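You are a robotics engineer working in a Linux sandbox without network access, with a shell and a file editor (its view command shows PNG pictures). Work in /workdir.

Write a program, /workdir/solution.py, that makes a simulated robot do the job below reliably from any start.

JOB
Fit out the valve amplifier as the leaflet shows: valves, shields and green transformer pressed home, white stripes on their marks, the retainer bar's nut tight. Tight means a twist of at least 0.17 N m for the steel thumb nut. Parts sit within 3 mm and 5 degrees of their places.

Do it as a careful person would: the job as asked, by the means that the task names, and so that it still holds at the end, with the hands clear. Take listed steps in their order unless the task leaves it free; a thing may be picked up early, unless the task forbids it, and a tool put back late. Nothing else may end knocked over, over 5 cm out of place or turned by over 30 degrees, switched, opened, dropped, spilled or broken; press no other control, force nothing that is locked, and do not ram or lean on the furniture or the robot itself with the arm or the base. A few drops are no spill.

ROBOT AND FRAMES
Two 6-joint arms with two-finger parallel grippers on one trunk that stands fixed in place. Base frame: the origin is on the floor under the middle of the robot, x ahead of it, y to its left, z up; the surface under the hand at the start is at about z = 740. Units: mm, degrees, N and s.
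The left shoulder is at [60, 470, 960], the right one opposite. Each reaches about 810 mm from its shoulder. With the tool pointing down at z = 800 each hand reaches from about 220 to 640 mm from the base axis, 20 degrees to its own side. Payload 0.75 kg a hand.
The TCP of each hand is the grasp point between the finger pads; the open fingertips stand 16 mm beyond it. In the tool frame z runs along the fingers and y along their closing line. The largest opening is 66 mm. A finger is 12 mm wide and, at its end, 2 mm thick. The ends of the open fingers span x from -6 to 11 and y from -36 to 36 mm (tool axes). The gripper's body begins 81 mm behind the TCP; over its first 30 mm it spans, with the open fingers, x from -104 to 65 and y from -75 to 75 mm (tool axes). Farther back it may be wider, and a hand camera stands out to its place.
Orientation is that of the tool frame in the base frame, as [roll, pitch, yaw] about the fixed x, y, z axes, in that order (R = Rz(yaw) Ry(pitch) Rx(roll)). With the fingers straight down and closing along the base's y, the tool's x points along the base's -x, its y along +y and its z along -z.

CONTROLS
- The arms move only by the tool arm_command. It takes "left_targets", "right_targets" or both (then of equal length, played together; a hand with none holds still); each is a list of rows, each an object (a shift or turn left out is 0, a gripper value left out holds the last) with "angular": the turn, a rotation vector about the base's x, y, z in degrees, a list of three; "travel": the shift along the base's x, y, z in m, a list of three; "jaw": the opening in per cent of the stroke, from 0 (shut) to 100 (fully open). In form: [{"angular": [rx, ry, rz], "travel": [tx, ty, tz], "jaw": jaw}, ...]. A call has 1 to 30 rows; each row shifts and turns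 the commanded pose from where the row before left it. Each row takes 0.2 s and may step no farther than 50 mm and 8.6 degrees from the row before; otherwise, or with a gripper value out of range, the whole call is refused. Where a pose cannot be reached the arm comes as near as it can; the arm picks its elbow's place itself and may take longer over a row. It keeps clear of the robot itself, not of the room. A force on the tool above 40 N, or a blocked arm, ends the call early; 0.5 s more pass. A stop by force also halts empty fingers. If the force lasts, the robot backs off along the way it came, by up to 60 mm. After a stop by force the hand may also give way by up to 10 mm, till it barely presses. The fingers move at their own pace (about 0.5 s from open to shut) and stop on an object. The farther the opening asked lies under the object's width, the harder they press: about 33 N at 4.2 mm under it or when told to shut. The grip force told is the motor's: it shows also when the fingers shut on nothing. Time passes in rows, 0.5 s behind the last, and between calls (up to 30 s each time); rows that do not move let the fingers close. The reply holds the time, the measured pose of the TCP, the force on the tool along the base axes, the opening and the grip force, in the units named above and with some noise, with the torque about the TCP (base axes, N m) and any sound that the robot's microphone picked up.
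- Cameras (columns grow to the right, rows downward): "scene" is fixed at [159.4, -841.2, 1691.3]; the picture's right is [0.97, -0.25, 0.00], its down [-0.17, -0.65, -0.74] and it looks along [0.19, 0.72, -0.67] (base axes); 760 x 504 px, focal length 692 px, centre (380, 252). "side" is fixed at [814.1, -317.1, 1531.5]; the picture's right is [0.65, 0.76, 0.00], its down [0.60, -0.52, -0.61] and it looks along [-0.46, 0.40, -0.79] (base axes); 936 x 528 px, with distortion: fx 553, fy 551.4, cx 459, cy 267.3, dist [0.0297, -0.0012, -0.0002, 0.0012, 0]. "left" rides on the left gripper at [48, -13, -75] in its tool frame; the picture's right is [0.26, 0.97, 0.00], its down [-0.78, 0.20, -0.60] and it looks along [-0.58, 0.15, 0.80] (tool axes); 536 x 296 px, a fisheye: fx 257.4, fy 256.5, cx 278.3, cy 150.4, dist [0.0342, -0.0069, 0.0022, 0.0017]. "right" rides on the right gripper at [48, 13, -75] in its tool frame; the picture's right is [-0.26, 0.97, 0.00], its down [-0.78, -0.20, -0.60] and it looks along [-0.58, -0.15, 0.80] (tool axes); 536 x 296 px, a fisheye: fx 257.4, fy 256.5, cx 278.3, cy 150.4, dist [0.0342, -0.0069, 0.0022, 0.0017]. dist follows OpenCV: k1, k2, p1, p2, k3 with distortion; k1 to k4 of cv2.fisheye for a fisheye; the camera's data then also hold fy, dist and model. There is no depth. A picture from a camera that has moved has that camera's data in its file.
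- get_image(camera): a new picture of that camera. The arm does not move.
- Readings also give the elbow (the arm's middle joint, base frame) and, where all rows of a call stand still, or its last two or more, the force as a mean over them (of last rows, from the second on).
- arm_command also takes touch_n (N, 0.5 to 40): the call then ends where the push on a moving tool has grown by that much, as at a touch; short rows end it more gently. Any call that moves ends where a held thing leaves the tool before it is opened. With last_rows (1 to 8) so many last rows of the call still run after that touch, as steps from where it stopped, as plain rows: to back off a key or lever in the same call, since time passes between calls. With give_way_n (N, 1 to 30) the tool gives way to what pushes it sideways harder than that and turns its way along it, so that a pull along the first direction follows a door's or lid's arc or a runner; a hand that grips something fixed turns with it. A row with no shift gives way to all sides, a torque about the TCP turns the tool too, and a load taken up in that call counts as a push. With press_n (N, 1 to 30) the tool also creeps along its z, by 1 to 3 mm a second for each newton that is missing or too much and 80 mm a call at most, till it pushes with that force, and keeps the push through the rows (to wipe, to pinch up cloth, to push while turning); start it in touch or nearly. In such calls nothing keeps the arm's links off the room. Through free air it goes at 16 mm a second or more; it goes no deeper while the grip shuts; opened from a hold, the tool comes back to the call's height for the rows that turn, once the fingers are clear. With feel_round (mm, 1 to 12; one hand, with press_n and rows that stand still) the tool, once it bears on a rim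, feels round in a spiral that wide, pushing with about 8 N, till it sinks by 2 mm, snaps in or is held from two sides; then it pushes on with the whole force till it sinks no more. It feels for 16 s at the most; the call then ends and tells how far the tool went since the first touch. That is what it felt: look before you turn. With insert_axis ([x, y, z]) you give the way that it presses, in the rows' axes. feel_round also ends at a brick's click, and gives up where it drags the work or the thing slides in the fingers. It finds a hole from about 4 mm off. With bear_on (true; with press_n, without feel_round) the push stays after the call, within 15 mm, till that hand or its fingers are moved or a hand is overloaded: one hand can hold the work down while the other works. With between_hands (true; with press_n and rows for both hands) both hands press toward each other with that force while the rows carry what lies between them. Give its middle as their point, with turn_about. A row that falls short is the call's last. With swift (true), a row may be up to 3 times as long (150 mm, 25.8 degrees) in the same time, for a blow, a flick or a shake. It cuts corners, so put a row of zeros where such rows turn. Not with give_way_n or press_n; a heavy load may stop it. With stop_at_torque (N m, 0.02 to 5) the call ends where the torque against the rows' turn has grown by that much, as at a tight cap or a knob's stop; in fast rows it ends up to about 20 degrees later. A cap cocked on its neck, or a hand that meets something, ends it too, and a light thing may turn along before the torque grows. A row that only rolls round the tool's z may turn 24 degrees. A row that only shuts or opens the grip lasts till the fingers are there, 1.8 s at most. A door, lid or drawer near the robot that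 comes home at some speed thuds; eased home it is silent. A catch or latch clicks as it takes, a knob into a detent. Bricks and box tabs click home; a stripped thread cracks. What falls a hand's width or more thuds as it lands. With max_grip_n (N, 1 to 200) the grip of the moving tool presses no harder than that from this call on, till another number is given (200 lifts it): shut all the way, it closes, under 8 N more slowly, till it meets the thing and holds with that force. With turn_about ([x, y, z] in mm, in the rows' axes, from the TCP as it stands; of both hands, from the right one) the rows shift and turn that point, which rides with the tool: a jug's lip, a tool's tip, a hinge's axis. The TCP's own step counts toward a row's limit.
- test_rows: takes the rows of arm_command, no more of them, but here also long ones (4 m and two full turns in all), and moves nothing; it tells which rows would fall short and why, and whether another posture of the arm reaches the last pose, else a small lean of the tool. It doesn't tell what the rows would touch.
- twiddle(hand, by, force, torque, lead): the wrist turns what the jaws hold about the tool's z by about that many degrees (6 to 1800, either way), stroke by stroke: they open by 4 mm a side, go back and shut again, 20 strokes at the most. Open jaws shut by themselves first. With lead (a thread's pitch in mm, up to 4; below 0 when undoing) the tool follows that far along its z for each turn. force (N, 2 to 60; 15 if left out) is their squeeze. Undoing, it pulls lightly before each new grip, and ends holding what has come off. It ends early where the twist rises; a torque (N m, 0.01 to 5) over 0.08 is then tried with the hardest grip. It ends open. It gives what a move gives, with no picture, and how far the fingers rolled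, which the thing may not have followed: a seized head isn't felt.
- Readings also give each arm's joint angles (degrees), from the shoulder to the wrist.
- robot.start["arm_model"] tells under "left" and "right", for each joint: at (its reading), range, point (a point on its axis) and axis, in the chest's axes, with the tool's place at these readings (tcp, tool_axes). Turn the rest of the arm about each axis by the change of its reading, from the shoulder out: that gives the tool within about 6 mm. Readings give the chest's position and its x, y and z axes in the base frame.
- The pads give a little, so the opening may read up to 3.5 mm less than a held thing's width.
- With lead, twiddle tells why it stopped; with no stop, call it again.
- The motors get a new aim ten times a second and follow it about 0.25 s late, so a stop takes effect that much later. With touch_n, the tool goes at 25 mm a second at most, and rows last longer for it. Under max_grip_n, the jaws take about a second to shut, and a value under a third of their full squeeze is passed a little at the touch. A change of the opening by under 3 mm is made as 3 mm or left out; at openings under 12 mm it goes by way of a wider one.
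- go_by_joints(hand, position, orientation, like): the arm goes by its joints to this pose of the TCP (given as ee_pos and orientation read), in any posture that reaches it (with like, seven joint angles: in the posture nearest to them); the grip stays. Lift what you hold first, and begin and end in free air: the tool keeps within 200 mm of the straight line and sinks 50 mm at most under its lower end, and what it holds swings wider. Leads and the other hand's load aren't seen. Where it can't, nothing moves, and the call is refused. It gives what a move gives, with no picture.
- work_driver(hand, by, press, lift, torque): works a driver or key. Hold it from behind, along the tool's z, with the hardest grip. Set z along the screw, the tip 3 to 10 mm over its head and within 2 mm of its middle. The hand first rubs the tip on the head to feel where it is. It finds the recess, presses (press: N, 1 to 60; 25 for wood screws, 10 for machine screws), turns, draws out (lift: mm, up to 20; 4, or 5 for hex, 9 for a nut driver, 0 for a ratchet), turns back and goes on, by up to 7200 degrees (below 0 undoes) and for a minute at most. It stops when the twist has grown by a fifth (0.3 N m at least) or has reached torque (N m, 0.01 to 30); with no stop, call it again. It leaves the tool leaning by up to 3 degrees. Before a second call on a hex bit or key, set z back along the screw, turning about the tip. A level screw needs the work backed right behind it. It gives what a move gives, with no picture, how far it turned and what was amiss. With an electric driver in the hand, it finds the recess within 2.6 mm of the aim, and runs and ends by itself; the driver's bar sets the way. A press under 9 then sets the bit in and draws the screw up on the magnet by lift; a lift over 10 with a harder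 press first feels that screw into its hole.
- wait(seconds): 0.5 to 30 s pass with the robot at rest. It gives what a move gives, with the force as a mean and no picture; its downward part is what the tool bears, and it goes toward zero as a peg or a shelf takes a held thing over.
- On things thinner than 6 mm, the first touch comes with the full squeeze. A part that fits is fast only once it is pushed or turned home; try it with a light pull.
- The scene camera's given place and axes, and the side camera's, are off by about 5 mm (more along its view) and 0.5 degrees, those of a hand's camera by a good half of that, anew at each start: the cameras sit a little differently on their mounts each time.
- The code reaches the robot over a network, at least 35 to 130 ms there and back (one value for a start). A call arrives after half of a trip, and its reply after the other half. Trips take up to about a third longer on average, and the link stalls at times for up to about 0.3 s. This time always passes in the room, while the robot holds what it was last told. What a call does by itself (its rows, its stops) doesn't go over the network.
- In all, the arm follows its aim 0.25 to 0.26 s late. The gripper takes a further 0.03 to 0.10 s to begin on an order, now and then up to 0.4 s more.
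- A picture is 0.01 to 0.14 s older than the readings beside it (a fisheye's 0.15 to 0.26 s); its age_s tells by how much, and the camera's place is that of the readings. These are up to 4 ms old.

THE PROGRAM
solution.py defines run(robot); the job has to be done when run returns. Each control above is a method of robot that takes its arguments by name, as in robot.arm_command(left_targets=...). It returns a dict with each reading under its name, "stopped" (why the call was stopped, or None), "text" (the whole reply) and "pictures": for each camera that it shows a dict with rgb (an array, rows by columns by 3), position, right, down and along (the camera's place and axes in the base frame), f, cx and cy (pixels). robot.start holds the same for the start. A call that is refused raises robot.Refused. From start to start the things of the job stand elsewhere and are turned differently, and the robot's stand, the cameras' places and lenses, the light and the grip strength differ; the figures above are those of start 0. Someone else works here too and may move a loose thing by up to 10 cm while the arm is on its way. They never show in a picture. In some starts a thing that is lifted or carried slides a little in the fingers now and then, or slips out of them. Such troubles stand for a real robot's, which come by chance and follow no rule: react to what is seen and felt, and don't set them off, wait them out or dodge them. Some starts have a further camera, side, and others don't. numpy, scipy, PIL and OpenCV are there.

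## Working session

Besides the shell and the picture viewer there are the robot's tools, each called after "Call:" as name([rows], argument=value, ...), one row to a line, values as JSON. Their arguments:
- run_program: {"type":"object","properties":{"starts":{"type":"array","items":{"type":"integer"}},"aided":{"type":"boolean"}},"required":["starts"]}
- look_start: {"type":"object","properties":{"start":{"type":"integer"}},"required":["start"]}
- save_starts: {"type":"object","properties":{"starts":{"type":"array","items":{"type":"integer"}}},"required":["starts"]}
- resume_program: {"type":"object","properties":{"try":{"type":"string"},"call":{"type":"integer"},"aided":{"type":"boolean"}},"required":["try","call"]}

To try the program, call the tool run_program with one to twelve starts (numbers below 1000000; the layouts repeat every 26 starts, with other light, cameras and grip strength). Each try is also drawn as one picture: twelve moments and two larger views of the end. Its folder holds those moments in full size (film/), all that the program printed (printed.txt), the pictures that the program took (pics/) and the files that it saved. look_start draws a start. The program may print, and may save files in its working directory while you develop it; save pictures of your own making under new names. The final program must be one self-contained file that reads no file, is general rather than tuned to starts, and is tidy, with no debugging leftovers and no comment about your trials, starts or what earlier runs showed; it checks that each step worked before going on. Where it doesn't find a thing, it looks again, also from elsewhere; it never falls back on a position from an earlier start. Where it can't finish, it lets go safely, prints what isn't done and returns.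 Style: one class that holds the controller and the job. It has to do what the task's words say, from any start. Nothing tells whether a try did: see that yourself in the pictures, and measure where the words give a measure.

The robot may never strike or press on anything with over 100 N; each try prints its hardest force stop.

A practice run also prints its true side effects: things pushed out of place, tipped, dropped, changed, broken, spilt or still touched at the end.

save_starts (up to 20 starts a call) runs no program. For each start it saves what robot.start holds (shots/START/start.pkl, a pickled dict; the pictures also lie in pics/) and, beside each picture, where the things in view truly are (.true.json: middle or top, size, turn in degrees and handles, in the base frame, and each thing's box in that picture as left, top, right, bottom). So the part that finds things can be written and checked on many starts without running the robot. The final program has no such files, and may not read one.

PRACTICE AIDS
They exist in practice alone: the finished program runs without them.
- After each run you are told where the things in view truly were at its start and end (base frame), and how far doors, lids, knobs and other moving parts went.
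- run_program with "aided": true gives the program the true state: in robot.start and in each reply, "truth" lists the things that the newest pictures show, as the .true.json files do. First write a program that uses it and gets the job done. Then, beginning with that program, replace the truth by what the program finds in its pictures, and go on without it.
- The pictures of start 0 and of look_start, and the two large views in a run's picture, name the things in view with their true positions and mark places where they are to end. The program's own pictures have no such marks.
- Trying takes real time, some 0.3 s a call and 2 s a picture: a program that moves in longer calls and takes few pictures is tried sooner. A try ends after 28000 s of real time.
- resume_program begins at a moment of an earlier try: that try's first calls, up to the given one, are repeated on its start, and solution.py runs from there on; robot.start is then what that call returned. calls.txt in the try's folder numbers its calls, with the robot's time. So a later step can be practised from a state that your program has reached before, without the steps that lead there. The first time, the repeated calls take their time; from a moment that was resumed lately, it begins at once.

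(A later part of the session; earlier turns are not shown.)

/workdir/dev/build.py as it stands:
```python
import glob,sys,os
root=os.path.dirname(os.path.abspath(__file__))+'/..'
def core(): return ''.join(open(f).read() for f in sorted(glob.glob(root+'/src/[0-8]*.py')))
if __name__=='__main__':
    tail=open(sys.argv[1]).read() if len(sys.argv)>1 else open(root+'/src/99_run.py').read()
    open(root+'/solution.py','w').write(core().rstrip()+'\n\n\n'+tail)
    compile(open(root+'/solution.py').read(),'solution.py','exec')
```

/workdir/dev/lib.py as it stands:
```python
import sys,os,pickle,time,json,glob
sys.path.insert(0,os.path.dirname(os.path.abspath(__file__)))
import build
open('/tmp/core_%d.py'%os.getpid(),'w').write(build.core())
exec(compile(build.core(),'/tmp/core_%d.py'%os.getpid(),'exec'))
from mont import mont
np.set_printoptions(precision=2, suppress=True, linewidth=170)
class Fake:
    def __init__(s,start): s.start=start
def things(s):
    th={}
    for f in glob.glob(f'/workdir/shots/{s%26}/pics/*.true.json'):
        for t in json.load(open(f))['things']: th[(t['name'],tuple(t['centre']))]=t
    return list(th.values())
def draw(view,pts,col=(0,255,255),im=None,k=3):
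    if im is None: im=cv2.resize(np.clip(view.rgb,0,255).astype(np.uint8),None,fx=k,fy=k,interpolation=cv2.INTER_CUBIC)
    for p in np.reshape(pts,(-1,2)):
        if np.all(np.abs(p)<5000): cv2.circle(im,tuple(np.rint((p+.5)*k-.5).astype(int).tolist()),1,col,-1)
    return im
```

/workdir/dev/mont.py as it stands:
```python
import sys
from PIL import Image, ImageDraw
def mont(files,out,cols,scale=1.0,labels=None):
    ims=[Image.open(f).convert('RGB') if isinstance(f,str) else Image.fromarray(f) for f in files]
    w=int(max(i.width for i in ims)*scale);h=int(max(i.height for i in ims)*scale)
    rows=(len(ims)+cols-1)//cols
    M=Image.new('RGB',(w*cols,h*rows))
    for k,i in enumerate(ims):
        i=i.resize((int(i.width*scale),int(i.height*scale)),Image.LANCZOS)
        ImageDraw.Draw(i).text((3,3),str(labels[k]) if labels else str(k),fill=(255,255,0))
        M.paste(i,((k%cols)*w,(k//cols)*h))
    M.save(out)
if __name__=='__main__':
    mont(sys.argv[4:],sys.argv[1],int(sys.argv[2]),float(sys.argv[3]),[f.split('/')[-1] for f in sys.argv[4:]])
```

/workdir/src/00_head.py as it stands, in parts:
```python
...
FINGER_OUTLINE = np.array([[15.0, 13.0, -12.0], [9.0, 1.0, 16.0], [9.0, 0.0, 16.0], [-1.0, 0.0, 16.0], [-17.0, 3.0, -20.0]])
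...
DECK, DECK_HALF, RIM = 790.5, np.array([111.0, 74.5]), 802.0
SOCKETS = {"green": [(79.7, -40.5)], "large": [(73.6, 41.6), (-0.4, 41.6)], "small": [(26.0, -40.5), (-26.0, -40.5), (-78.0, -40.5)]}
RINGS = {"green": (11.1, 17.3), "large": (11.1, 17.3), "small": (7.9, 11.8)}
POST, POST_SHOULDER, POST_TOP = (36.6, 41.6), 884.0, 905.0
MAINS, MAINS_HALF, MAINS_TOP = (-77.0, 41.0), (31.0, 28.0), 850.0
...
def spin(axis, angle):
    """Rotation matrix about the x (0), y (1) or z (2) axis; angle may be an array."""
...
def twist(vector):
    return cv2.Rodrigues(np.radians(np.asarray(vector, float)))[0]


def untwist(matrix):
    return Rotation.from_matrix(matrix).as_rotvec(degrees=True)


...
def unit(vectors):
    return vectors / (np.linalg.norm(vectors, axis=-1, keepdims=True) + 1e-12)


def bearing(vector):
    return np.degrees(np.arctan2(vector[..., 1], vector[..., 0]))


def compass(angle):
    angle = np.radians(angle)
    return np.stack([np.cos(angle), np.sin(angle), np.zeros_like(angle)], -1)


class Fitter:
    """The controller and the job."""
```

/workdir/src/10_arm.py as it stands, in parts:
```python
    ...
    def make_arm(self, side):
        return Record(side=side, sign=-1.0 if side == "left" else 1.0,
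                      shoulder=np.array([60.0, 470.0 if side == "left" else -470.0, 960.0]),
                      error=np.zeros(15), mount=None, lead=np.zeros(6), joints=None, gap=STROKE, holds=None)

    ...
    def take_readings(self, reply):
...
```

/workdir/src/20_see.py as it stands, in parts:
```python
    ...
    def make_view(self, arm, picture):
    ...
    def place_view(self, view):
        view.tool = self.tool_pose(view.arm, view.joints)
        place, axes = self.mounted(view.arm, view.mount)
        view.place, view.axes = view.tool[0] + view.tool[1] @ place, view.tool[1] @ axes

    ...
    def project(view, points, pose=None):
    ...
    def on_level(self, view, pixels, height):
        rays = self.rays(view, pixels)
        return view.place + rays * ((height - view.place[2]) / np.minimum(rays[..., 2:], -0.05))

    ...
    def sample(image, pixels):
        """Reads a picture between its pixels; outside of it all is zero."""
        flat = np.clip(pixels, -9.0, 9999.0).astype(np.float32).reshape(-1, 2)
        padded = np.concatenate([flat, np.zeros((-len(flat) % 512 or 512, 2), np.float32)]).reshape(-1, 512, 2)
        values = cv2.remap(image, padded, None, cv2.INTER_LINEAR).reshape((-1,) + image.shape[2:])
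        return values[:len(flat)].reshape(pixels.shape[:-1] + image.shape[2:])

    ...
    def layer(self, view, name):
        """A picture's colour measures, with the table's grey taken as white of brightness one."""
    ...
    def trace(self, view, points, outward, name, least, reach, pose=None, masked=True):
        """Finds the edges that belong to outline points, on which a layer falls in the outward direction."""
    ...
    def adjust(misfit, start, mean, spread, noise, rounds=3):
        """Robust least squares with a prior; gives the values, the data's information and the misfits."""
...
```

View /workdir/dev/v1.png

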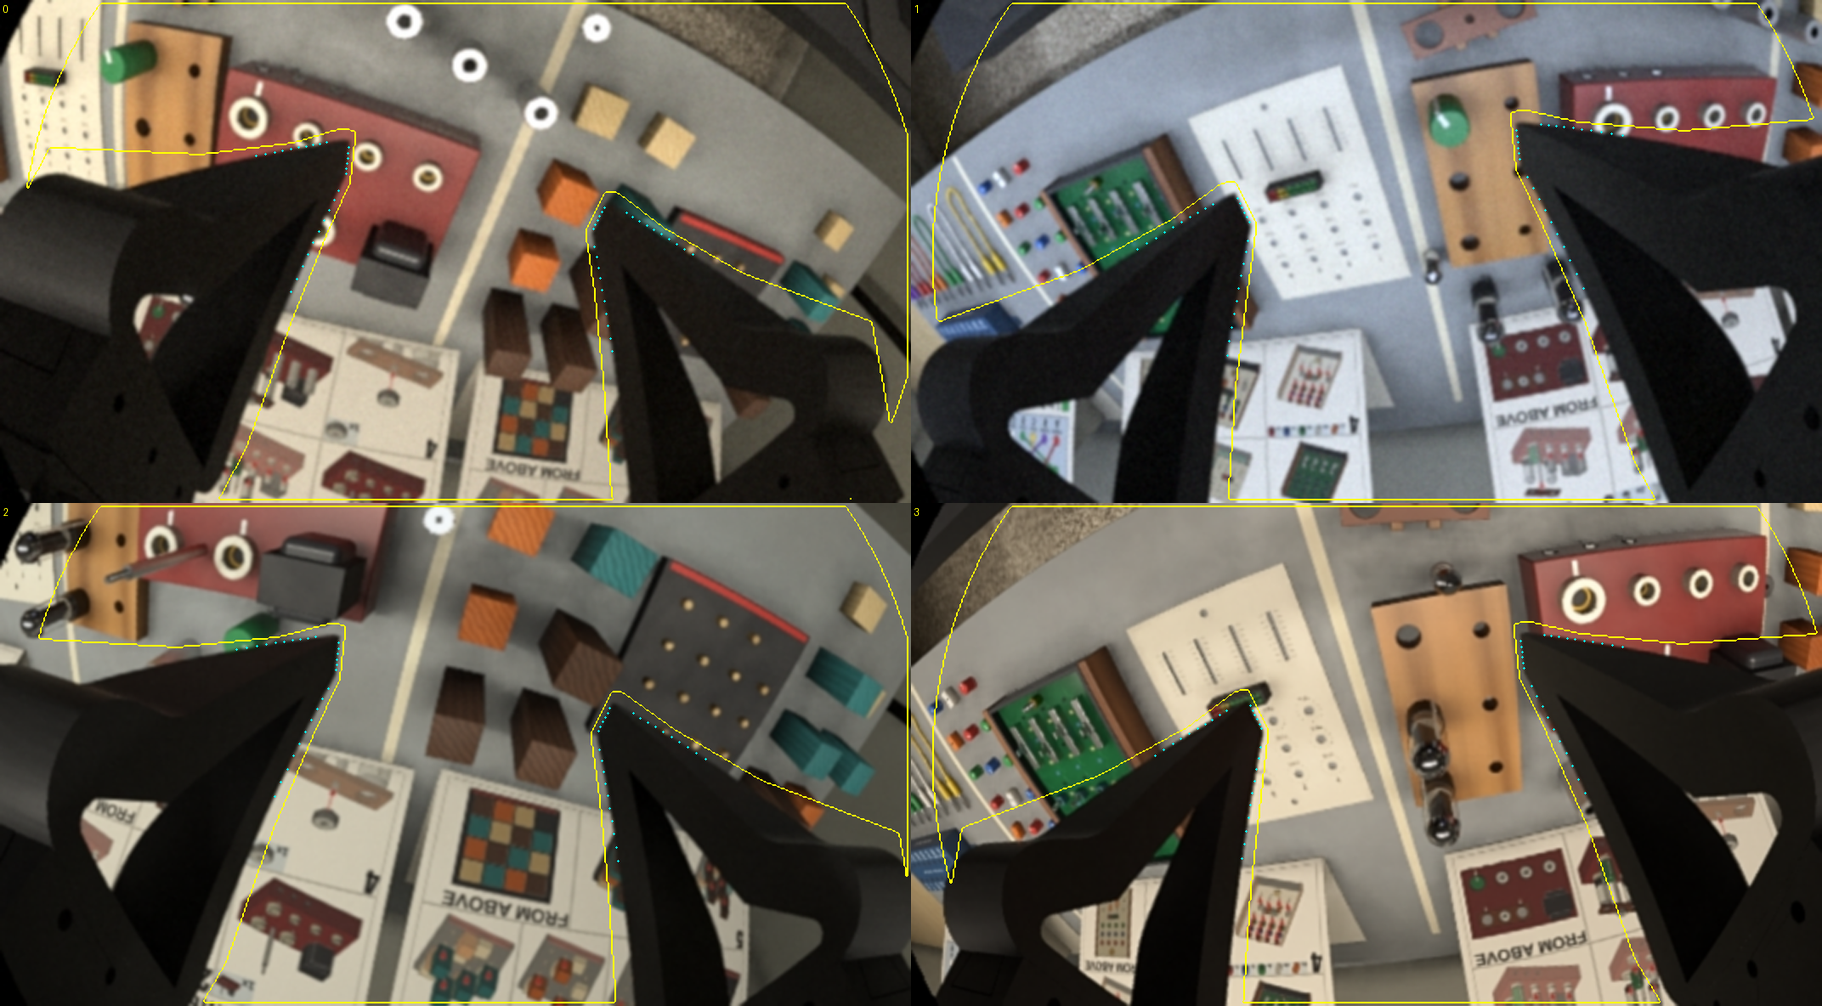

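```bash
cd /workdir/src; python3 - <<'E'
import re
s=open('00_head.py').read()
s=re.sub(r'FINGER_OUTLINE = .*','FINGER_OUTLINE = np.array([[13.7, 14.45, -12.0], [7.7, 3.45, 16.0], [7.7, 0.0, 16.0], [-1.5, 0.0, 16.0], [-14.6, 3.6, -20.0]])',s)
open('00_head.py','w').write(s)
E
cat > 30_amp.py <<'E'
    # ---------------------------------------------------------------- the amplifier and the calibration

    def on_amp(self, x, y, z, amp=None):
        place, axes = amp or self.amp
        return place + axes @ (x, y, z - DECK)

    def amp_solids(self, amp=None):
        """Rows of x, y, yaw, half length, half width, corner radius and top."""
        yaw = bearing((amp or self.amp)[1][:, 0])
        shapes = [((0, 0), *DECK_HALF, 0, DECK), (MAINS, *MAINS_HALF, 0, MAINS_TOP), (POST, 0, 0, 5.0, POST_SHOULDER), (POST, 0, 0, 3.0, POST_TOP)]
        shapes += [(spot, 0, 0, RINGS[kind][1], RIM) for kind, spots in SOCKETS.items() for spot in spots]
        return np.array([[*self.on_amp(*spot, DECK, amp)[:2], yaw, *rest] for spot, *rest in shapes])

    @staticmethod
    def distance(points, solids):
        """From each point to the nearest of the solids, which all stand on the bench."""
        nearest = np.full(points.shape[:-1], 99.0)
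        for x, y, yaw, half_x, half_y, radius, top in solids:
            dx, dy, above = points[..., 0] - x, points[..., 1] - y, points[..., 2] - top
            if half_x or half_y:
                cos, sin = compass(yaw)[:2]
                dx, dy = np.abs(dx * cos + dy * sin) - half_x, np.abs(dy * cos - dx * sin) - half_y
                aside = np.hypot(np.maximum(dx, 0), np.maximum(dy, 0)) + np.minimum(np.maximum(dx, dy), 0) - radius
            else:
                aside = np.sqrt(dx * dx + dy * dy) - radius
            outside = np.sqrt(np.maximum(aside, 0) ** 2 + np.maximum(above, 0) ** 2)
            nearest = np.minimum(nearest, outside + np.minimum(np.maximum(aside, above), 0))
        return nearest

    def in_sight(self, eye, points, solids, margin=0.5):
        way = unit(eye - points)
        steps = np.arange(7.0, 170.0, 4.0)
        return self.distance(points[..., None, :] + way[..., None, :] * steps[:, None], solids).min(-1) > margin

    @staticmethod
    def segment(start, end, count, across):
        start, end = np.array(start, float), np.array(end, float)
        points = start + np.linspace(0.12, 0.88, count)[:, None] * (end - start)
        return points, np.tile(unit(end - start), (count, 1)), np.tile(np.array(across, float), (count, 1))

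    @staticmethod
    def circle(centre, radius, count, outward=1.0):
        angles = np.arange(count) * 360.0 / count
        return np.array(centre, float) + radius * compass(angles), compass(angles + 90.0), outward * compass(angles)

    def amp_outline(self, eye):
        """Edges of the amplifier about the middle of its deck: points, along, outward, layer, least fall."""
        edges = []
        for kind, spots in SOCKETS.items():
            for x, y in spots:
                inner, outer = RINGS[kind]
                edges.append((*self.circle((x, y, RIM - DECK), outer, 20), "white", 0.1))
                edges.append((*self.circle((x, y, RIM - DECK), inner, 14, -1.0), "white", 0.1))
                for side in (-1, 1) if kind != "small" else ():
                    edges.append((*self.segment((x + 2.5 * side, y - 25, 0.3), (x + 2.5 * side, y - 35, 0.3), 4, (side, 0, 0)), "white", 0.1))
        for out in ((1, 0, 0), (-1, 0, 0), (0, 1, 0), (0, -1, 0)):
            middle, half = np.append(DECK_HALF, 0) * out, np.append(DECK_HALF, 0) * (1 - np.abs(out))
            facing = (eye - middle) @ out
            if facing < 0:
                edges.append((*self.segment(middle - 1.2 * half, middle + 1.2 * half, int(half.sum() / 3), out), "red", 0.08))
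            elif facing > 25:
                edges.append((*self.segment(middle - 1.2 * half, middle + 1.2 * half, int(half.sum() / 3), out), "light", 0.02))
        return edges

    def sight_amp(self, view, amp, spread, reaches, others=()):
        """Fits the amplifier's pose to one picture, starting from a guess."""
        def posed(values):
            return amp[0] + values[:3], twist(values[3:]) @ amp[1]

        values, information, share, count = np.zeros(6), np.zeros((6, 6)), 0.0, 0
        solids = np.vstack([self.amp_solids(amp)[1:], *others])
        edges = self.amp_outline((view.place - amp[0]) @ amp[1])
        free = self.in_sight(view.place, amp[0] + np.vstack([edge[0] for edge in edges]) @ amp[1].T, solids, 1.0)
        for reach in reaches:
            place, axes = posed(values)
            traces = [self.trace(view, place + points @ axes.T, (along @ axes.T, across @ axes.T), name, least, reach)
                      for points, along, across, name, least in edges]
            found, normals, clear, shown = (np.concatenate(column) for column in zip(*traces))
            use = clear & free
            if use.sum() < 20:
                return Record(view=view, amp=amp, information=information * 0, share=0.0, count=0, expected=np.sum(shown & free))
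            points, found, normals = np.vstack([edge[0] for edge in edges])[use], found[use], normals[use]

            def misfit(values):
                place, axes = posed(values)
                return np.sum((self.project(view, place + points @ axes.T) - found) * normals, axis=1)

            values, information, misses = self.adjust(misfit, values, np.zeros(6), np.repeat(spread, 3), 0.25 * reach, 2)
            count = np.sum(np.abs(misses) < 1.0)
            share = count / np.sum(shown & free)
        return Record(view=view, amp=posed(values), information=information, share=share, count=count, expected=np.sum(shown & free))

    def level_map(self, view, name, height, xs, ys):
        """A layer as it would lie on a level, rows along x and columns along y, and where it is seen."""
        spots = np.stack([*np.meshgrid(xs, ys, indexing="ij"), np.full((len(xs), len(ys)), height)], -1)
        pixels = self.project(view, spots)
        return self.sample(self.layer(view, name), pixels), self.sample(self.layer(view, "open"), pixels)

    def search_amp(self, views):
        """The best match of the amplifier's plan anywhere on the bench."""
        xs, ys, near = np.arange(200.0, 800.0, 3.0), np.arange(-450.0, 450.0, 3.0), np.arange(-150.0, 151.0, 3.0)
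        maps = np.zeros((len(xs), len(ys), 3), np.float32)
        for view in views:
            for index, (name, height, level, gain) in enumerate((("red", DECK, 0.3, 5.0), ("white", RIM, 1.1, 4.0), ("light", DECK + 20, 0.45, 6.0))):
                values, seen = self.level_map(view, name, height, xs, ys)
                maps[..., index] += np.clip((values - level) * gain, -1, 1) * seen
        best = (-np.inf, None)
        for yaw in np.arange(0.0, 360.0, 4.0):
            local = np.stack(np.meshgrid(near, near, indexing="ij"), -1) @ spin(2, yaw)[:2, :2]
            beyond = np.max(np.abs(local) - DECK_HALF, axis=-1)
            mains = np.max(np.abs(local - MAINS) - MAINS_HALF, axis=-1) < 0
            plan = np.zeros(local.shape[:2] + (3,), np.float32)
            plan[..., 0] = (beyond < 0) * ~mains - 1.5 * ((beyond > 0) & (beyond < 15))
            plan[..., 2] = -1.0 * mains
            for kind, spots in SOCKETS.items():
                for spot in spots:
                    off = np.linalg.norm(local - spot, axis=-1) - RINGS[kind][1]
                    plan[off < 0, 0] = -1.0
                    plan[(off < 0) & (off > -6), 1] = 2.0
            _, score, _, (column, row) = cv2.minMaxLoc(cv2.matchTemplate(maps, plan, cv2.TM_CCORR))
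            if score > best[0]:
                best = (score, (np.array([xs[row] + 150.0, ys[column] + 150.0, DECK]), spin(2, yaw)))
        return best[1]

    def sight_fingers(self, view):
        """Information on how the camera sits on the hand, from the outline of the open fingertips."""
        edges = []
        for side in (1, -1):
            corners = (FINGER_OUTLINE + (0, view.gap / 2, 0)) * (1, side, 1)
            edges += [self.segment(corners[0], corners[1], 10, (1, 0, 0)), self.segment(corners[2], corners[3], 6, (0, -side, 1)),
                      self.segment(corners[3], corners[4], 10, (-1, -side, 0))]
        points, along, across = (np.vstack(column) for column in zip(*edges))
        place, axes = view.mount

        def posed(values):
            return place + axes @ values[:3], axes @ twist(values[3:])

        shifts = np.stack(np.meshgrid(np.arange(-7.0, 8), np.arange(-7.0, 8), np.arange(-12.0, 13, 2)), -1).reshape(-1, 3)
        normals = unit(self.project(view, points + across, view.mount) - self.project(view, points, view.mount))
        pixels = self.project(view, points - (shifts @ axes.T)[:, None], view.mount)
        light = np.log(self.layer(view, "light") + 0.1)
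        contrast = np.clip(self.sample(light, pixels + 2 * normals) - self.sample(light, pixels - 2 * normals), -0.5, 0.8)
        values = np.append(shifts[contrast.sum(1).argmax()], np.zeros(3))
        for reach in (4, 2):
            found, normals, clear, _ = self.trace(view, points, (along, across), "-light", 0.05, reach, posed(values), False)
            values, information, misses = self.adjust(lambda values: np.sum((self.project(view, points, posed(values)) - found) * normals, axis=1) * clear,
                                                      values, np.zeros(6), np.array([2, 2, 4, 0.25, 0.25, 0.25]), 0.3)
        if np.sum(clear & (np.abs(misses) < 0.6)) >= 32:
            view.arm.tips.append((values, information))
            view.arm.error[9:] = values if len(view.arm.tips) == 1 else view.arm.error[9:]
            view.layers.pop("open")
            self.place_view(view)

    @staticmethod
    def whitener(information, floor):
        """Matrix that turns a misfit into standard deviations, for data that also have this floor of noise."""
        return np.linalg.inv(np.linalg.cholesky(np.linalg.inv(information + 1e-6 * np.eye(6)) + np.diag(np.square(floor))))

    def add_sighting(self, sighting):
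        view = sighting.view
        sighting.relative = ((sighting.amp[0] - view.place) @ view.axes, view.axes.T @ sighting.amp[1])
        sighting.weight = self.whitener(sighting.information, np.repeat([0.5, 0.12], 3))
        self.sightings.append(sighting)

    def calibrate(self):
        """Solves for the errors of both arms and the amplifier's pose from all sightings."""
        arms = list(self.arms.values())
        tips = [(arm, values, self.whitener(information, np.repeat([0.3, 0.1], 3))) for arm in arms for values, information in arm.tips]

        def misfit(values):
            arms[0].error, arms[1].error = values[:15].copy(), values[15:30].copy()
            self.amp = (np.append(values[30:32], DECK), spin(2, values[32]))
            misses = [weight @ (arm.error[9:] - seen) for arm, seen, weight in tips]
            for sighting in self.sightings:
                view = sighting.view
                self.place_view(view)
                place, axes = view.place + view.axes @ sighting.relative[0], view.axes @ sighting.relative[1]
                misses.append(sighting.weight @ np.append(place - self.amp[0], np.degrees(cv2.Rodrigues(axes @ self.amp[1].T)[0])))
            return np.concatenate(misses)

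        start = np.concatenate([arms[0].error, arms[1].error, self.amp[0][:2], [bearing(self.amp[1][:, 0])]])
        spread = np.concatenate([[0.8, 0.8, 0.8, 3, 3, 3, 1.5, 1.5, 1.5, 2, 2, 4, 0.25, 0.25, 0.25]] * 2 + [[100, 100, 30]])
        return self.adjust(misfit, start, np.append(np.zeros(30), start[30:]), spread, 1.0, 2)[2]

E
sed -i 's/error=np.zeros(15), mount=None,/error=np.zeros(15), mount=None, tips=[],/' 10_arm.py
cat > ../dev/t_amp.py <<'E'
from lib import *
L=pickle.load(open('runs/005_start0/log.pkl','rb')); F=Fitter(Fake(L[0][2])); V=[]
for n,k,o in L:
    if 'right_ee_pos' in o: F.take_readings(o)
    if n=='get_image' and k['camera']!='side' and F.reply['t']>24: V.append(F.make_view(F.arms[k['camera']],o['pictures'][k['camera']]))
for v in V:
    t=time.time()
    if len(v.arm.tips)<3: F.sight_fingers(v)
    a=F.search_amp([v]); t1=time.time(); s=F.sight_amp(v,a,(10,3),(6,3,2,1.5)); print(v.arm.side,a[0],bearing(a[1][:,0]).round(),s.amp[0],untwist(s.amp[1]),round(s.share,2),s.count,round(t1-t,2),round(time.time()-t1,2))
    if s.share>.6: F.add_sighting(s); F.amp=s.amp
t=time.time(); F.calibrate(); r=F.calibrate(); print(time.time()-t,r.std(),r[-6*len(F.sightings):].reshape(-1,6).std(0)); print(F.amp[0],bearing(F.amp[1][:,0]))
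for a in F.arms.values(): print(a.error,[t[0] for t in a.tips])
R=[]
for v in V:
    F.place_view(v); s=F.sight_amp(v,F.amp,(2,.4),(3,2,1.5)); R.append(np.r_[s.amp[0]-F.amp[0],untwist(s.amp[1]@F.amp[1].T)])
    p,A=s.amp; v.res=[]
    for P,al,ac,name,least in F.amp_outline((v.place-p)@A):
        W=p+P@A.T; f,n,ok,_=F.trace(v,W,(al@A.T,ac@A.T),name,least,2.5); ok&=F.in_sight(v.place,W,F.amp_solids()[1:])
        d=((F.on_level(v,f,W[0,2])-W)*(ac@A.T)).sum(1)
        key=(name,)+tuple(np.round(P.mean(0)))+(len(P),)
        globals().setdefault('D',{}).setdefault(key,[]).extend(np.c_[d,ac[:,:2]][ok])
print(np.std(R,0))
for k,d in D.items():
    d=np.array(d); print(k[0],np.array(k[1:]),len(d),np.median(d[:,0]).round(2),d[:,0].std().round(2),np.linalg.lstsq(np.c_[d[:,1:],np.ones(len(d))],d[:,0],rcond=None)[0][:2] if k[-1] in(14,20) else '')
E
cd ..; python3 dev/t_amp.py
```

```text
right [464.   72.  790.5] -96.0 [459.98  65.89 799.87] [  1.27   2.07 -94.13] 0.71 202 0.65 0.02
right [470.   72.  790.5] -96.0 [462.51  61.88 801.82] [  1.72   2.47 -94.46] 0.65 160 0.64 0.02
right [458.   69.  790.5] -96.0 [455.13  68.17 796.67] [  1.8    3.32 -93.77] 0.77 187 0.64 0.02
right [458.   72.  790.5] -96.0 [456.66  71.18 793.41] [  1.97   3.13 -93.57] 0.73 186 0.68 0.02
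right [449.   69.  790.5] -96.0 [449.56  69.01 790.49] [  0.15   2.95 -93.45] 0.74 244 0.61 0.02
right [455.   72.  790.5] -96.0 [450.94  70.03 794.3 ] [  0.71   2.63 -93.53] 0.7 209 0.64 0.02
right [464.   81.  790.5] -92.0 [462.88  67.4  797.65] [  3.26   0.99 -94.42] 0.7 196 0.63 0.02
right [458.   69.  790.5] -96.0 [456.3   67.79 794.18] [  1.56   2.43 -93.67] 0.71 187 0.61 0.02
right [464.   72.  790.5] -96.0 [455.88  64.56 798.75] [  1.08   2.51 -94.15] 0.64 164 0.62 0.02
right [470.   75.  790.5] -96.0 [466.54  63.1  802.66] [  2.25   2.4  -94.48] 0.72 213 0.61 0.02
right [452.   69.  790.5] -96.0 [450.29  67.01 793.26] [  0.66   2.97 -93.64] 0.71 212 0.62 0.02
right [461.   75.  790.5] -96.0 [458.3   69.34 797.24] [  1.32   1.5  -94.06] 0.74 182 0.61 0.02
right [449.   69.  790.5] -96.0 [447.96  69.29 791.88] [  0.18   2.9  -93.25] 0.73 201 0.63 0.02
right [461.   75.  790.5] -96.0 [459.88  68.54 797.15] [  2.34   1.44 -94.02] 0.76 211 0.61 0.02
right [455.   66.  790.5] -92.0 [453.58  66.08 795.01] [  1.04   3.41 -93.85] 0.68 163 0.62 0.02
right [464.   69.  790.5] -96.0 [456.68  63.68 799.15] [  1.27   2.75 -93.96] 0.68 193 0.6 0.02
left [464.   69.  790.5] -100.0 [463.73  61.55 780.02] [  5.4   -1.21 -97.05] 0.74 185 0.65 0.02
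left [470.   51.  790.5] -100.0 [465.6   52.15 794.56] [  3.38  -0.53 -98.49] 0.7 183 0.64 0.02
left [467.   51.  790.5] -100.0 [466.94  52.02 791.58] [  2.84  -0.79 -97.77] 0.66 193 0.63 0.02
left [470.   51.  790.5] -100.0 [470.9   51.16 787.03] [  2.39  -0.45 -98.06] 0.71 189 0.61 0.02
left [464.   54.  790.5] -100.0 [465.07  52.26 786.39] [  5.07  -0.09 -97.99] 0.62 189 0.61 0.02
left [470.   54.  790.5] -100.0 [469.83  53.03 788.63] [  2.67  -0.76 -98.17] 0.69 178 0.61 0.02
left [461.   63.  790.5] -100.0 [463.8   56.9  780.63] [  5.27  -0.13 -97.76] 0.69 165 0.62 0.02
left [473.   45.  790.5] -100.0 [466.38  45.1  794.5 ] [  4.43   0.28 -98.29] 0.69 188 0.62 0.02
left [467.   54.  790.5] -100.0 [467.39  53.04 784.55] [  2.99  -0.36 -97.69] 0.65 186 0.61 0.02
left [458.   63.  790.5] -100.0 [457.7   55.04 777.18] [  4.58  -1.4  -97.72] 0.62 161 0.61 0.02
left [470.   57.  790.5] -100.0 [470.8   55.55 785.97] [  3.34  -0.58 -97.57] 0.68 191 0.62 0.02
left [464.   63.  790.5] -100.0 [463.68  55.97 776.72] [  5.73  -1.8  -96.73] 0.72 173 0.61 0.02
left [470.   51.  790.5] -100.0 [469.12  51.18 790.15] [  2.93  -0.73 -98.53] 0.65 165 0.63 0.02
left [464.   57.  790.5] -100.0 [464.69  54.96 786.42] [  4.19   0.92 -97.93] 0.66 184 0.62 0.02
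left [467.   57.  790.5] -96.0 [469.3   54.86 785.67] [  2.39  -0.45 -97.83] 0.65 181 0.63 0.02
left [467.   57.  790.5] -100.0 [467.93  54.77 784.73] [  3.64  -0.04 -97.45] 0.66 186 0.61 0.02
0.6950938701629639 1.9928276778054435 [1.43 1.18 1.98 3.04 2.97 1.27]
[459.16  53.23 790.5 ] -93.00663892810923
[-1.08  0.24 -0.69  2.98  1.11  3.55 -0.75  1.59  0.37 -0.7  -0.52 -6.02 -0.42 -0.01 -0.01] [array([ 0.18,  0.32, -5.95, -0.03, -0.  ,  0.05]), array([-0.98, -0.19, -6.07, -0.05,  0.05,  0.06]), array([-1.19,  0.31, -5.89, -0.14,  0.03,  0.01])]
[-0.15  0.13  0.12 -1.67  1.63 -1.01 -0.36 -0.45 -1.77  0.67  1.14  1.49 -0.23  0.02  0.01] [array([0.83, 1.61, 1.18, 0.28, 0.09, 0.01]), array([ 0.88,  1.5 ,  1.51, -0.1 , -0.18, -0.04]), array([ 0.36,  1.34,  1.58, -0.09, -0.06, -0.1 ])]
[0.85 0.75 1.32 0.36 0.42 0.2 ]
white [ 80. -40.  12.  20.] 520 0.07 0.52 [ 0.19 -0.25]
white [ 80. -40.  12.  14.] 361 1.13 0.58 [ 0.24 -0.35]
white [ 77. -70.   0.   4.] 41 -0.02 0.46 
white [ 82. -70.   0.   4.] 35 -0.12 0.76 
white [74. 42. 12. 20.] 535 0.37 0.55 [0.22 0.13]
white [74. 42. 12. 14.] 365 1.3 0.57 [0.23 0.17]
white [71. 12.  0.  4.] 69 0.04 0.5 
white [76. 12.  0.  4.] 68 0.07 0.54 
white [-0. 42. 12. 20.] 604 0.37 0.52 [-0.15  0.09]
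white [-0. 42. 12. 14.] 427 1.3 0.5 [-0.1   0.12]
white [-3. 12.  0.  4.] 73 0.06 0.35 
white [ 2. 12.  0.  4.] 76 0.08 0.46 
white [ 26. -40.  12.  20.] 637 -0.12 0.49 [-0.09 -0.33]
white [ 26. -40.  12.  14.] 422 1.46 0.48 [-0.09 -0.39]
white [-26. -40.  12.  20.] 590 -0.07 0.6 [-0.21 -0.37]
white [-26. -40.  12.  14.] 394 1.5 0.6 [-0.18 -0.36]
white [-78. -40.  12.  20.] 464 -0.11 0.8 [-0.37 -0.46]
white [-78. -40.  12.  14.] 317 1.5 0.77 [-0.36 -0.4 ]
light [111.  -0.   0.  24.] 118 0.13 0.36 
red [-111.   -0.    0.   24.] 285 0.1 0.96 
red [ 0. 74.  0. 37.] 672 0.1 1.1 
red [  0. -74.   0.  37.] 170 -0.7 0.7 
light [  0. -74.   0.  37.] 420 -1.52 0.84 
red [111.  -0.   0.  24.] 322 0.18 1.17 
light [-111.   -0.    0.   24.] 4 0.3 0.4 
```

```bash
cd /workdir; ls; ls src dev; wc -l src/*; cat src/00_head.py src/05_init.py src/10_arm.py
```

```text
dev
pics
runs
shots
solution.py
src
start0
dev:
V.pkl
V2.pkl
ba1.py
ba2.py
ba3.py
base.py
build.py
cam.py
fr.py
fr2.py
fr3.py
lib.py
mont.py
ortho.py
plot.py
reach.py
survey.py
survey.txt
sweep.py
t_amp.py
tips.py
tips2.py
v1.png
v2.png

src:
00_head.py
05_init.py
10_arm.py
20_see.py
30_amp.py
   85 src/00_head.py
   11 src/05_init.py
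  142 src/10_arm.py
  150 src/20_see.py
  184 src/30_amp.py
  572 total
"""Fits out the valve amplifier with two soft arms and their hand cameras.

Lengths are in mm, angles in degrees.  The arms are calibrated on the amplifier
itself, and all places are kept in that calibrated frame.
"""
from types import SimpleNamespace as Record

import cv2
import numpy as np
from scipy.spatial.transform import Rotation

SIDES = ("left", "right")
UP = np.array([0.0, 0.0, 1.0])
TABLE = 740.0

# The arms: link lengths, joint ranges, friction band (half, degrees) and stiffness (N m a degree).
UPPER_ARM, FOREARM, HAND, ELBOW_BEND = 305.94, 300.0, 200.0, 11.31
JOINT_LOW = np.array([-170.0, -100.0, 20.0, -168.0, -100.0, -168.0])
JOINT_HIGH = np.array([170.0, 68.0, 172.0, 168.0, 122.0, 168.0])
FRICTION = np.array([0.13, 1.0, 0.38, 0.1, 0.12, 0.1])
STIFFNESS = np.array([0.75, 2.2, 3.6, 0.18, 0.65, 0.18])
STROKE = 66.0

# Outline of a fingertip as its camera sees it, in tool axes, y from the pad.
FINGER_OUTLINE = np.array([[13.7, 14.45, -12.0], [7.7, 3.45, 16.0], [7.7, 0.0, 16.0], [-1.5, 0.0, 16.0], [-14.6, 3.6, -20.0]])
# Cross sections of a finger: z, x from and to, y from and to.
FINGER_SECTIONS = np.array([[16, -2, 10, 0, 2], [0, -8, 12, 1, 8], [-20, -17, 17, 3, 18], [-45, -27, 29, 5, 25], [-66, -20, 20, 6, 25]], float)

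# The amplifier in its own frame: x along the rows of sockets, the marks point to -y.
DECK, DECK_HALF, RIM = 790.5, np.array([111.0, 74.5]), 802.0
SOCKETS = {"green": [(79.7, -40.5)], "large": [(73.6, 41.6), (-0.4, 41.6)], "small": [(26.0, -40.5), (-26.0, -40.5), (-78.0, -40.5)]}
RINGS = {"green": (11.1, 17.3), "large": (11.1, 17.3), "small": (7.9, 11.8)}
POST, POST_SHOULDER, POST_TOP = (36.6, 41.6), 884.0, 905.0
MAINS, MAINS_HALF, MAINS_TOP = (-77.0, 41.0), (31.0, 28.0), 850.0


class Trouble(Exception):
    """A step did not work out; the message says which."""


def spin(axis, angle):
    """Rotation matrix about the x (0), y (1) or z (2) axis; angle may be an array."""
    angle = np.radians(angle)
    i, j = (axis + 1) % 3, (axis + 2) % 3
    matrix = np.zeros(np.shape(angle) + (3, 3))
    matrix[..., axis, axis] = 1.0
    matrix[..., i, i] = matrix[..., j, j] = np.cos(angle)
    matrix[..., j, i] = np.sin(angle)
    matrix[..., i, j] = -np.sin(angle)
    return matrix


def twist(vector):
    return cv2.Rodrigues(np.radians(np.asarray(vector, float)))[0]


def untwist(matrix):
    return Rotation.from_matrix(matrix).as_rotvec(degrees=True)


def attitude(heading, lean):
    """Tool axes with the fingers level with each other, pointing `lean` away from straight down."""
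    return spin(2, heading) @ spin(1, -np.asarray(lean, float)) @ np.diag([-1.0, 1.0, -1.0])


def wrap(angle):
    return (angle + 180.0) % 360.0 - 180.0


def unit(vectors):
    return vectors / (np.linalg.norm(vectors, axis=-1, keepdims=True) + 1e-12)


def bearing(vector):
    return np.degrees(np.arctan2(vector[..., 1], vector[..., 0]))


def compass(angle):
    angle = np.radians(angle)
    return np.stack([np.cos(angle), np.sin(angle), np.zeros_like(angle)], -1)


class Fitter:
    """The controller and the job."""

    def __init__(self, robot):
        self.robot = robot
        self.arms = {side: self.make_arm(side) for side in SIDES}
        self.take_readings(robot.start)
        self.middle = 0.0
        self.amp = None
        self.sightings = []
        self.parts = []
        for arm in self.arms.values():
            arm.grey = np.full(3, 140.0, np.float32)

    # ---------------------------------------------------------------- kinematics

    def make_arm(self, side):
        return Record(side=side, sign=-1.0 if side == "left" else 1.0,
                      shoulder=np.array([60.0, 470.0 if side == "left" else -470.0, 960.0]),
                      error=np.zeros(15), mount=None, tips=[], lead=np.zeros(6), joints=None, gap=STROKE, holds=None)

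    @staticmethod
    def forward(arm, joints):
        """Tool place and axes, and a point and the axis of each joint."""
        axes, place, points, directions = np.eye(3), arm.shoulder, [], []
        links = ((0, 0, 0), (60.0, 0, 300.0), (0, 0, FOREARM), (0, 0, 0), (0, 0, 0), (0, 0, HAND))
        for angle, axis, link in zip(joints, (2, 1, 1, 2, 1, 2), links):
            sign = arm.sign if axis == 2 else 1.0
            points.append(place)
            directions.append(sign * axes[:, axis])
            axes = axes @ spin(axis, sign * angle)
            place = place + axes @ link
        return place, axes, np.array(points), np.array(directions)

    @staticmethod
    def inverse(arm, place, axes, near=None):
        """Joint angles for one tool pose or many, with the wrist turned as `near` has it, and the stretch."""
        wrist = place - axes[..., 2] * HAND - arm.shoulder
        stretch = np.linalg.norm(wrist, axis=-1)
        span = np.minimum(stretch, UPPER_ARM + FOREARM - 0.01)
        lift = np.degrees(np.arccos((UPPER_ARM ** 2 + span ** 2 - FOREARM ** 2) / (2 * UPPER_ARM * span)))
        bend = np.degrees(np.arccos((span ** 2 - UPPER_ARM ** 2 - FOREARM ** 2) / (2 * UPPER_ARM * FOREARM)))
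        shoulder = np.degrees(np.arccos(wrist[..., 2] / stretch)) - lift - ELBOW_BEND
        elbow = bend + ELBOW_BEND
        rest = np.swapaxes(spin(2, bearing(wrist)) @ spin(1, shoulder + elbow), -1, -2) @ axes
        roll = arm.sign * bearing(rest[..., 2])
        pitch = np.degrees(np.arccos(np.clip(rest[..., 2, 2], -1, 1)))
        turn = arm.sign * np.degrees(np.arctan2(rest[..., 2, 1], -rest[..., 2, 0]))
        flip = np.abs(wrap(roll - (0.0 if near is None else near[3]))) > (135.0 if near is None else 90.0)
        joints = [arm.sign * bearing(wrist), shoulder, elbow, wrap(roll + 180 * flip), np.where(flip, -pitch, pitch), wrap(turn + 180 * flip)]
        return np.stack(joints, -1), stretch

    def levers(self, arm, joints):
        """How far the weight of the hand bears on the shoulder, elbow and wrist, in m beyond the usual."""
        place, _, points, directions = self.forward(arm, joints)
        lever = -np.cross(directions, place - points)[:, 2] / 1000.0
        return lever[[1, 2, 4]] - (0.55, 0.35, 0.08)

    def offsets(self, arm, joints):
        """What the joints truly stand at, less what they read."""
        offsets = arm.error[:6].copy()
        offsets[[1, 2, 4]] += arm.error[6:9] * self.levers(arm, joints)
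        return offsets

    def tool_pose(self, arm, joints=None):
        joints = arm.joints if joints is None else joints
        return self.forward(arm, joints + self.offsets(arm, joints))[:2]

    def joints_for(self, arm, place, axes, near=None):
        joints = self.inverse(arm, place, axes, near)[0]
        return joints - self.offsets(arm, joints - arm.error[:6])

    # ---------------------------------------------------------------- motion

    def take_readings(self, reply):
        for arm in self.arms.values():
            read = np.delete(np.array(reply[arm.side + "_joint angles"], float), 2)
            axes = Rotation.from_euler("xyz", reply[arm.side + "_orientation"], degrees=True).as_matrix()
            fine = self.inverse(arm, np.array(reply[arm.side + "_ee_pos"], float), axes, read)[0]
            arm.joints = fine if np.abs(fine - read).max() < 2.0 else read
            arm.gap = reply[arm.side + "_gripper_width"]
        self.reply = reply

    def send(self, arm, aims, jaw=None, rest=0, **options):
        """Carries the motors' aim through these joint angles; tells why the arm stopped early, if so."""
        rows, aim = [], arm.joints + arm.lead
        before = self.forward(arm, aim)
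        for aim in aims:
            after = self.forward(arm, aim)
            shift, turn = after[0] - before[0], untwist(after[1] @ before[1].T)
            parts = int(max(np.linalg.norm(shift) / 49.0, np.linalg.norm(turn) / 8.5)) + 1
            rows += [{"travel": (shift / parts / 1000.0).tolist(), "angular": (turn / parts).tolist()} for _ in range(parts)]
            before = after
        rows += [{"travel": [0.0, 0.0, 0.0]} for _ in range(rest)]
        if jaw is not None:
            rows[0]["jaw"] = float(np.clip(100.0 * jaw / STROKE, 0.0, 100.0))
        for first in range(0, len(rows), 30):
            self.take_readings(self.robot.arm_command(**{arm.side + "_targets": rows[first:first + 30]}, **options))
            if self.reply["stopped"]:
                arm.lead = np.zeros(6)
                return self.reply["stopped"]
        arm.lead = aim - arm.joints
        return None

    def follow(self, arm, path, **options):
        """Moves through these joint angles, leading each joint by its friction."""
        start = last = arm.joints
        lead = arm.lead = np.clip(arm.lead, -FRICTION, FRICTION)
        aims = []
        for joints in path:
            moves = np.abs(joints - last) > 0.04
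            lead = np.where(moves, np.sign(joints - last) * FRICTION, lead)
            last = np.where(moves, joints, last)
            aims.append(last + lead)
        stopped = self.send(arm, aims, **options)
        if stopped:
            raise Trouble(f"the {arm.side} arm was stopped: {stopped}")
        slid = (np.abs(arm.joints - start) > 0.3) & (np.sign(arm.joints - start) == np.sign(lead))
        arm.lead = np.where(slid, lead, np.clip(arm.lead, -FRICTION, FRICTION))

    def straight(self, arm, place, axes, step=20.0, start=None):
        """Joint angles along a straight line of the tool."""
        joints = arm.joints if start is None else start
        here, now = self.tool_pose(arm, joints)
        turn = untwist(axes @ now.T)
        count = int(max(np.linalg.norm(place - here) / step, np.linalg.norm(turn) / 6.0)) + 1
        path = []
        for share in np.arange(1, count + 1) / count:
            joints = self.joints_for(arm, here + share * (place - here), twist(share * turn) @ now, joints)
            path.append(joints)
        return path

    def swing(self, arm, goal, start=None):
        """Joint angles from here to a goal, all joints together, easing in and out."""
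        start = arm.joints if start is None else start
        way = np.linalg.norm(self.forward(arm, goal)[0] - self.forward(arm, start)[0])
        count = int(max(way / 35.0, np.max(np.abs(goal - start) / (5, 5, 7, 10, 7, 9)))) + 2
        shares = np.arange(1, count + 1) / count
        return [start + (goal - start) * share for share in shares - 0.06 * np.sin(2 * np.pi * shares)]

    def move(self, arm, place, axes, step=20.0, **options):
        self.follow(arm, self.straight(arm, place, axes, step), **options)

    def settle(self, arm, place, axes, within=0.6, height=1.2):
        """Corrects the pose until the tool rests there."""
        for _ in range(5):
            here, now = self.tool_pose(arm)
            miss = place - here
            if np.hypot(*miss[:2]) < within and abs(miss[2]) < height and np.linalg.norm(untwist(axes @ now.T)) < 0.8:
                return
            self.move(arm, place, axes, 8.0)

    def set_jaw(self, arm, gap, rest=3, **options):
        arm.lead = np.clip(arm.lead, -FRICTION, FRICTION)
        self.send(arm, [], jaw=gap, rest=rest, **options)
```

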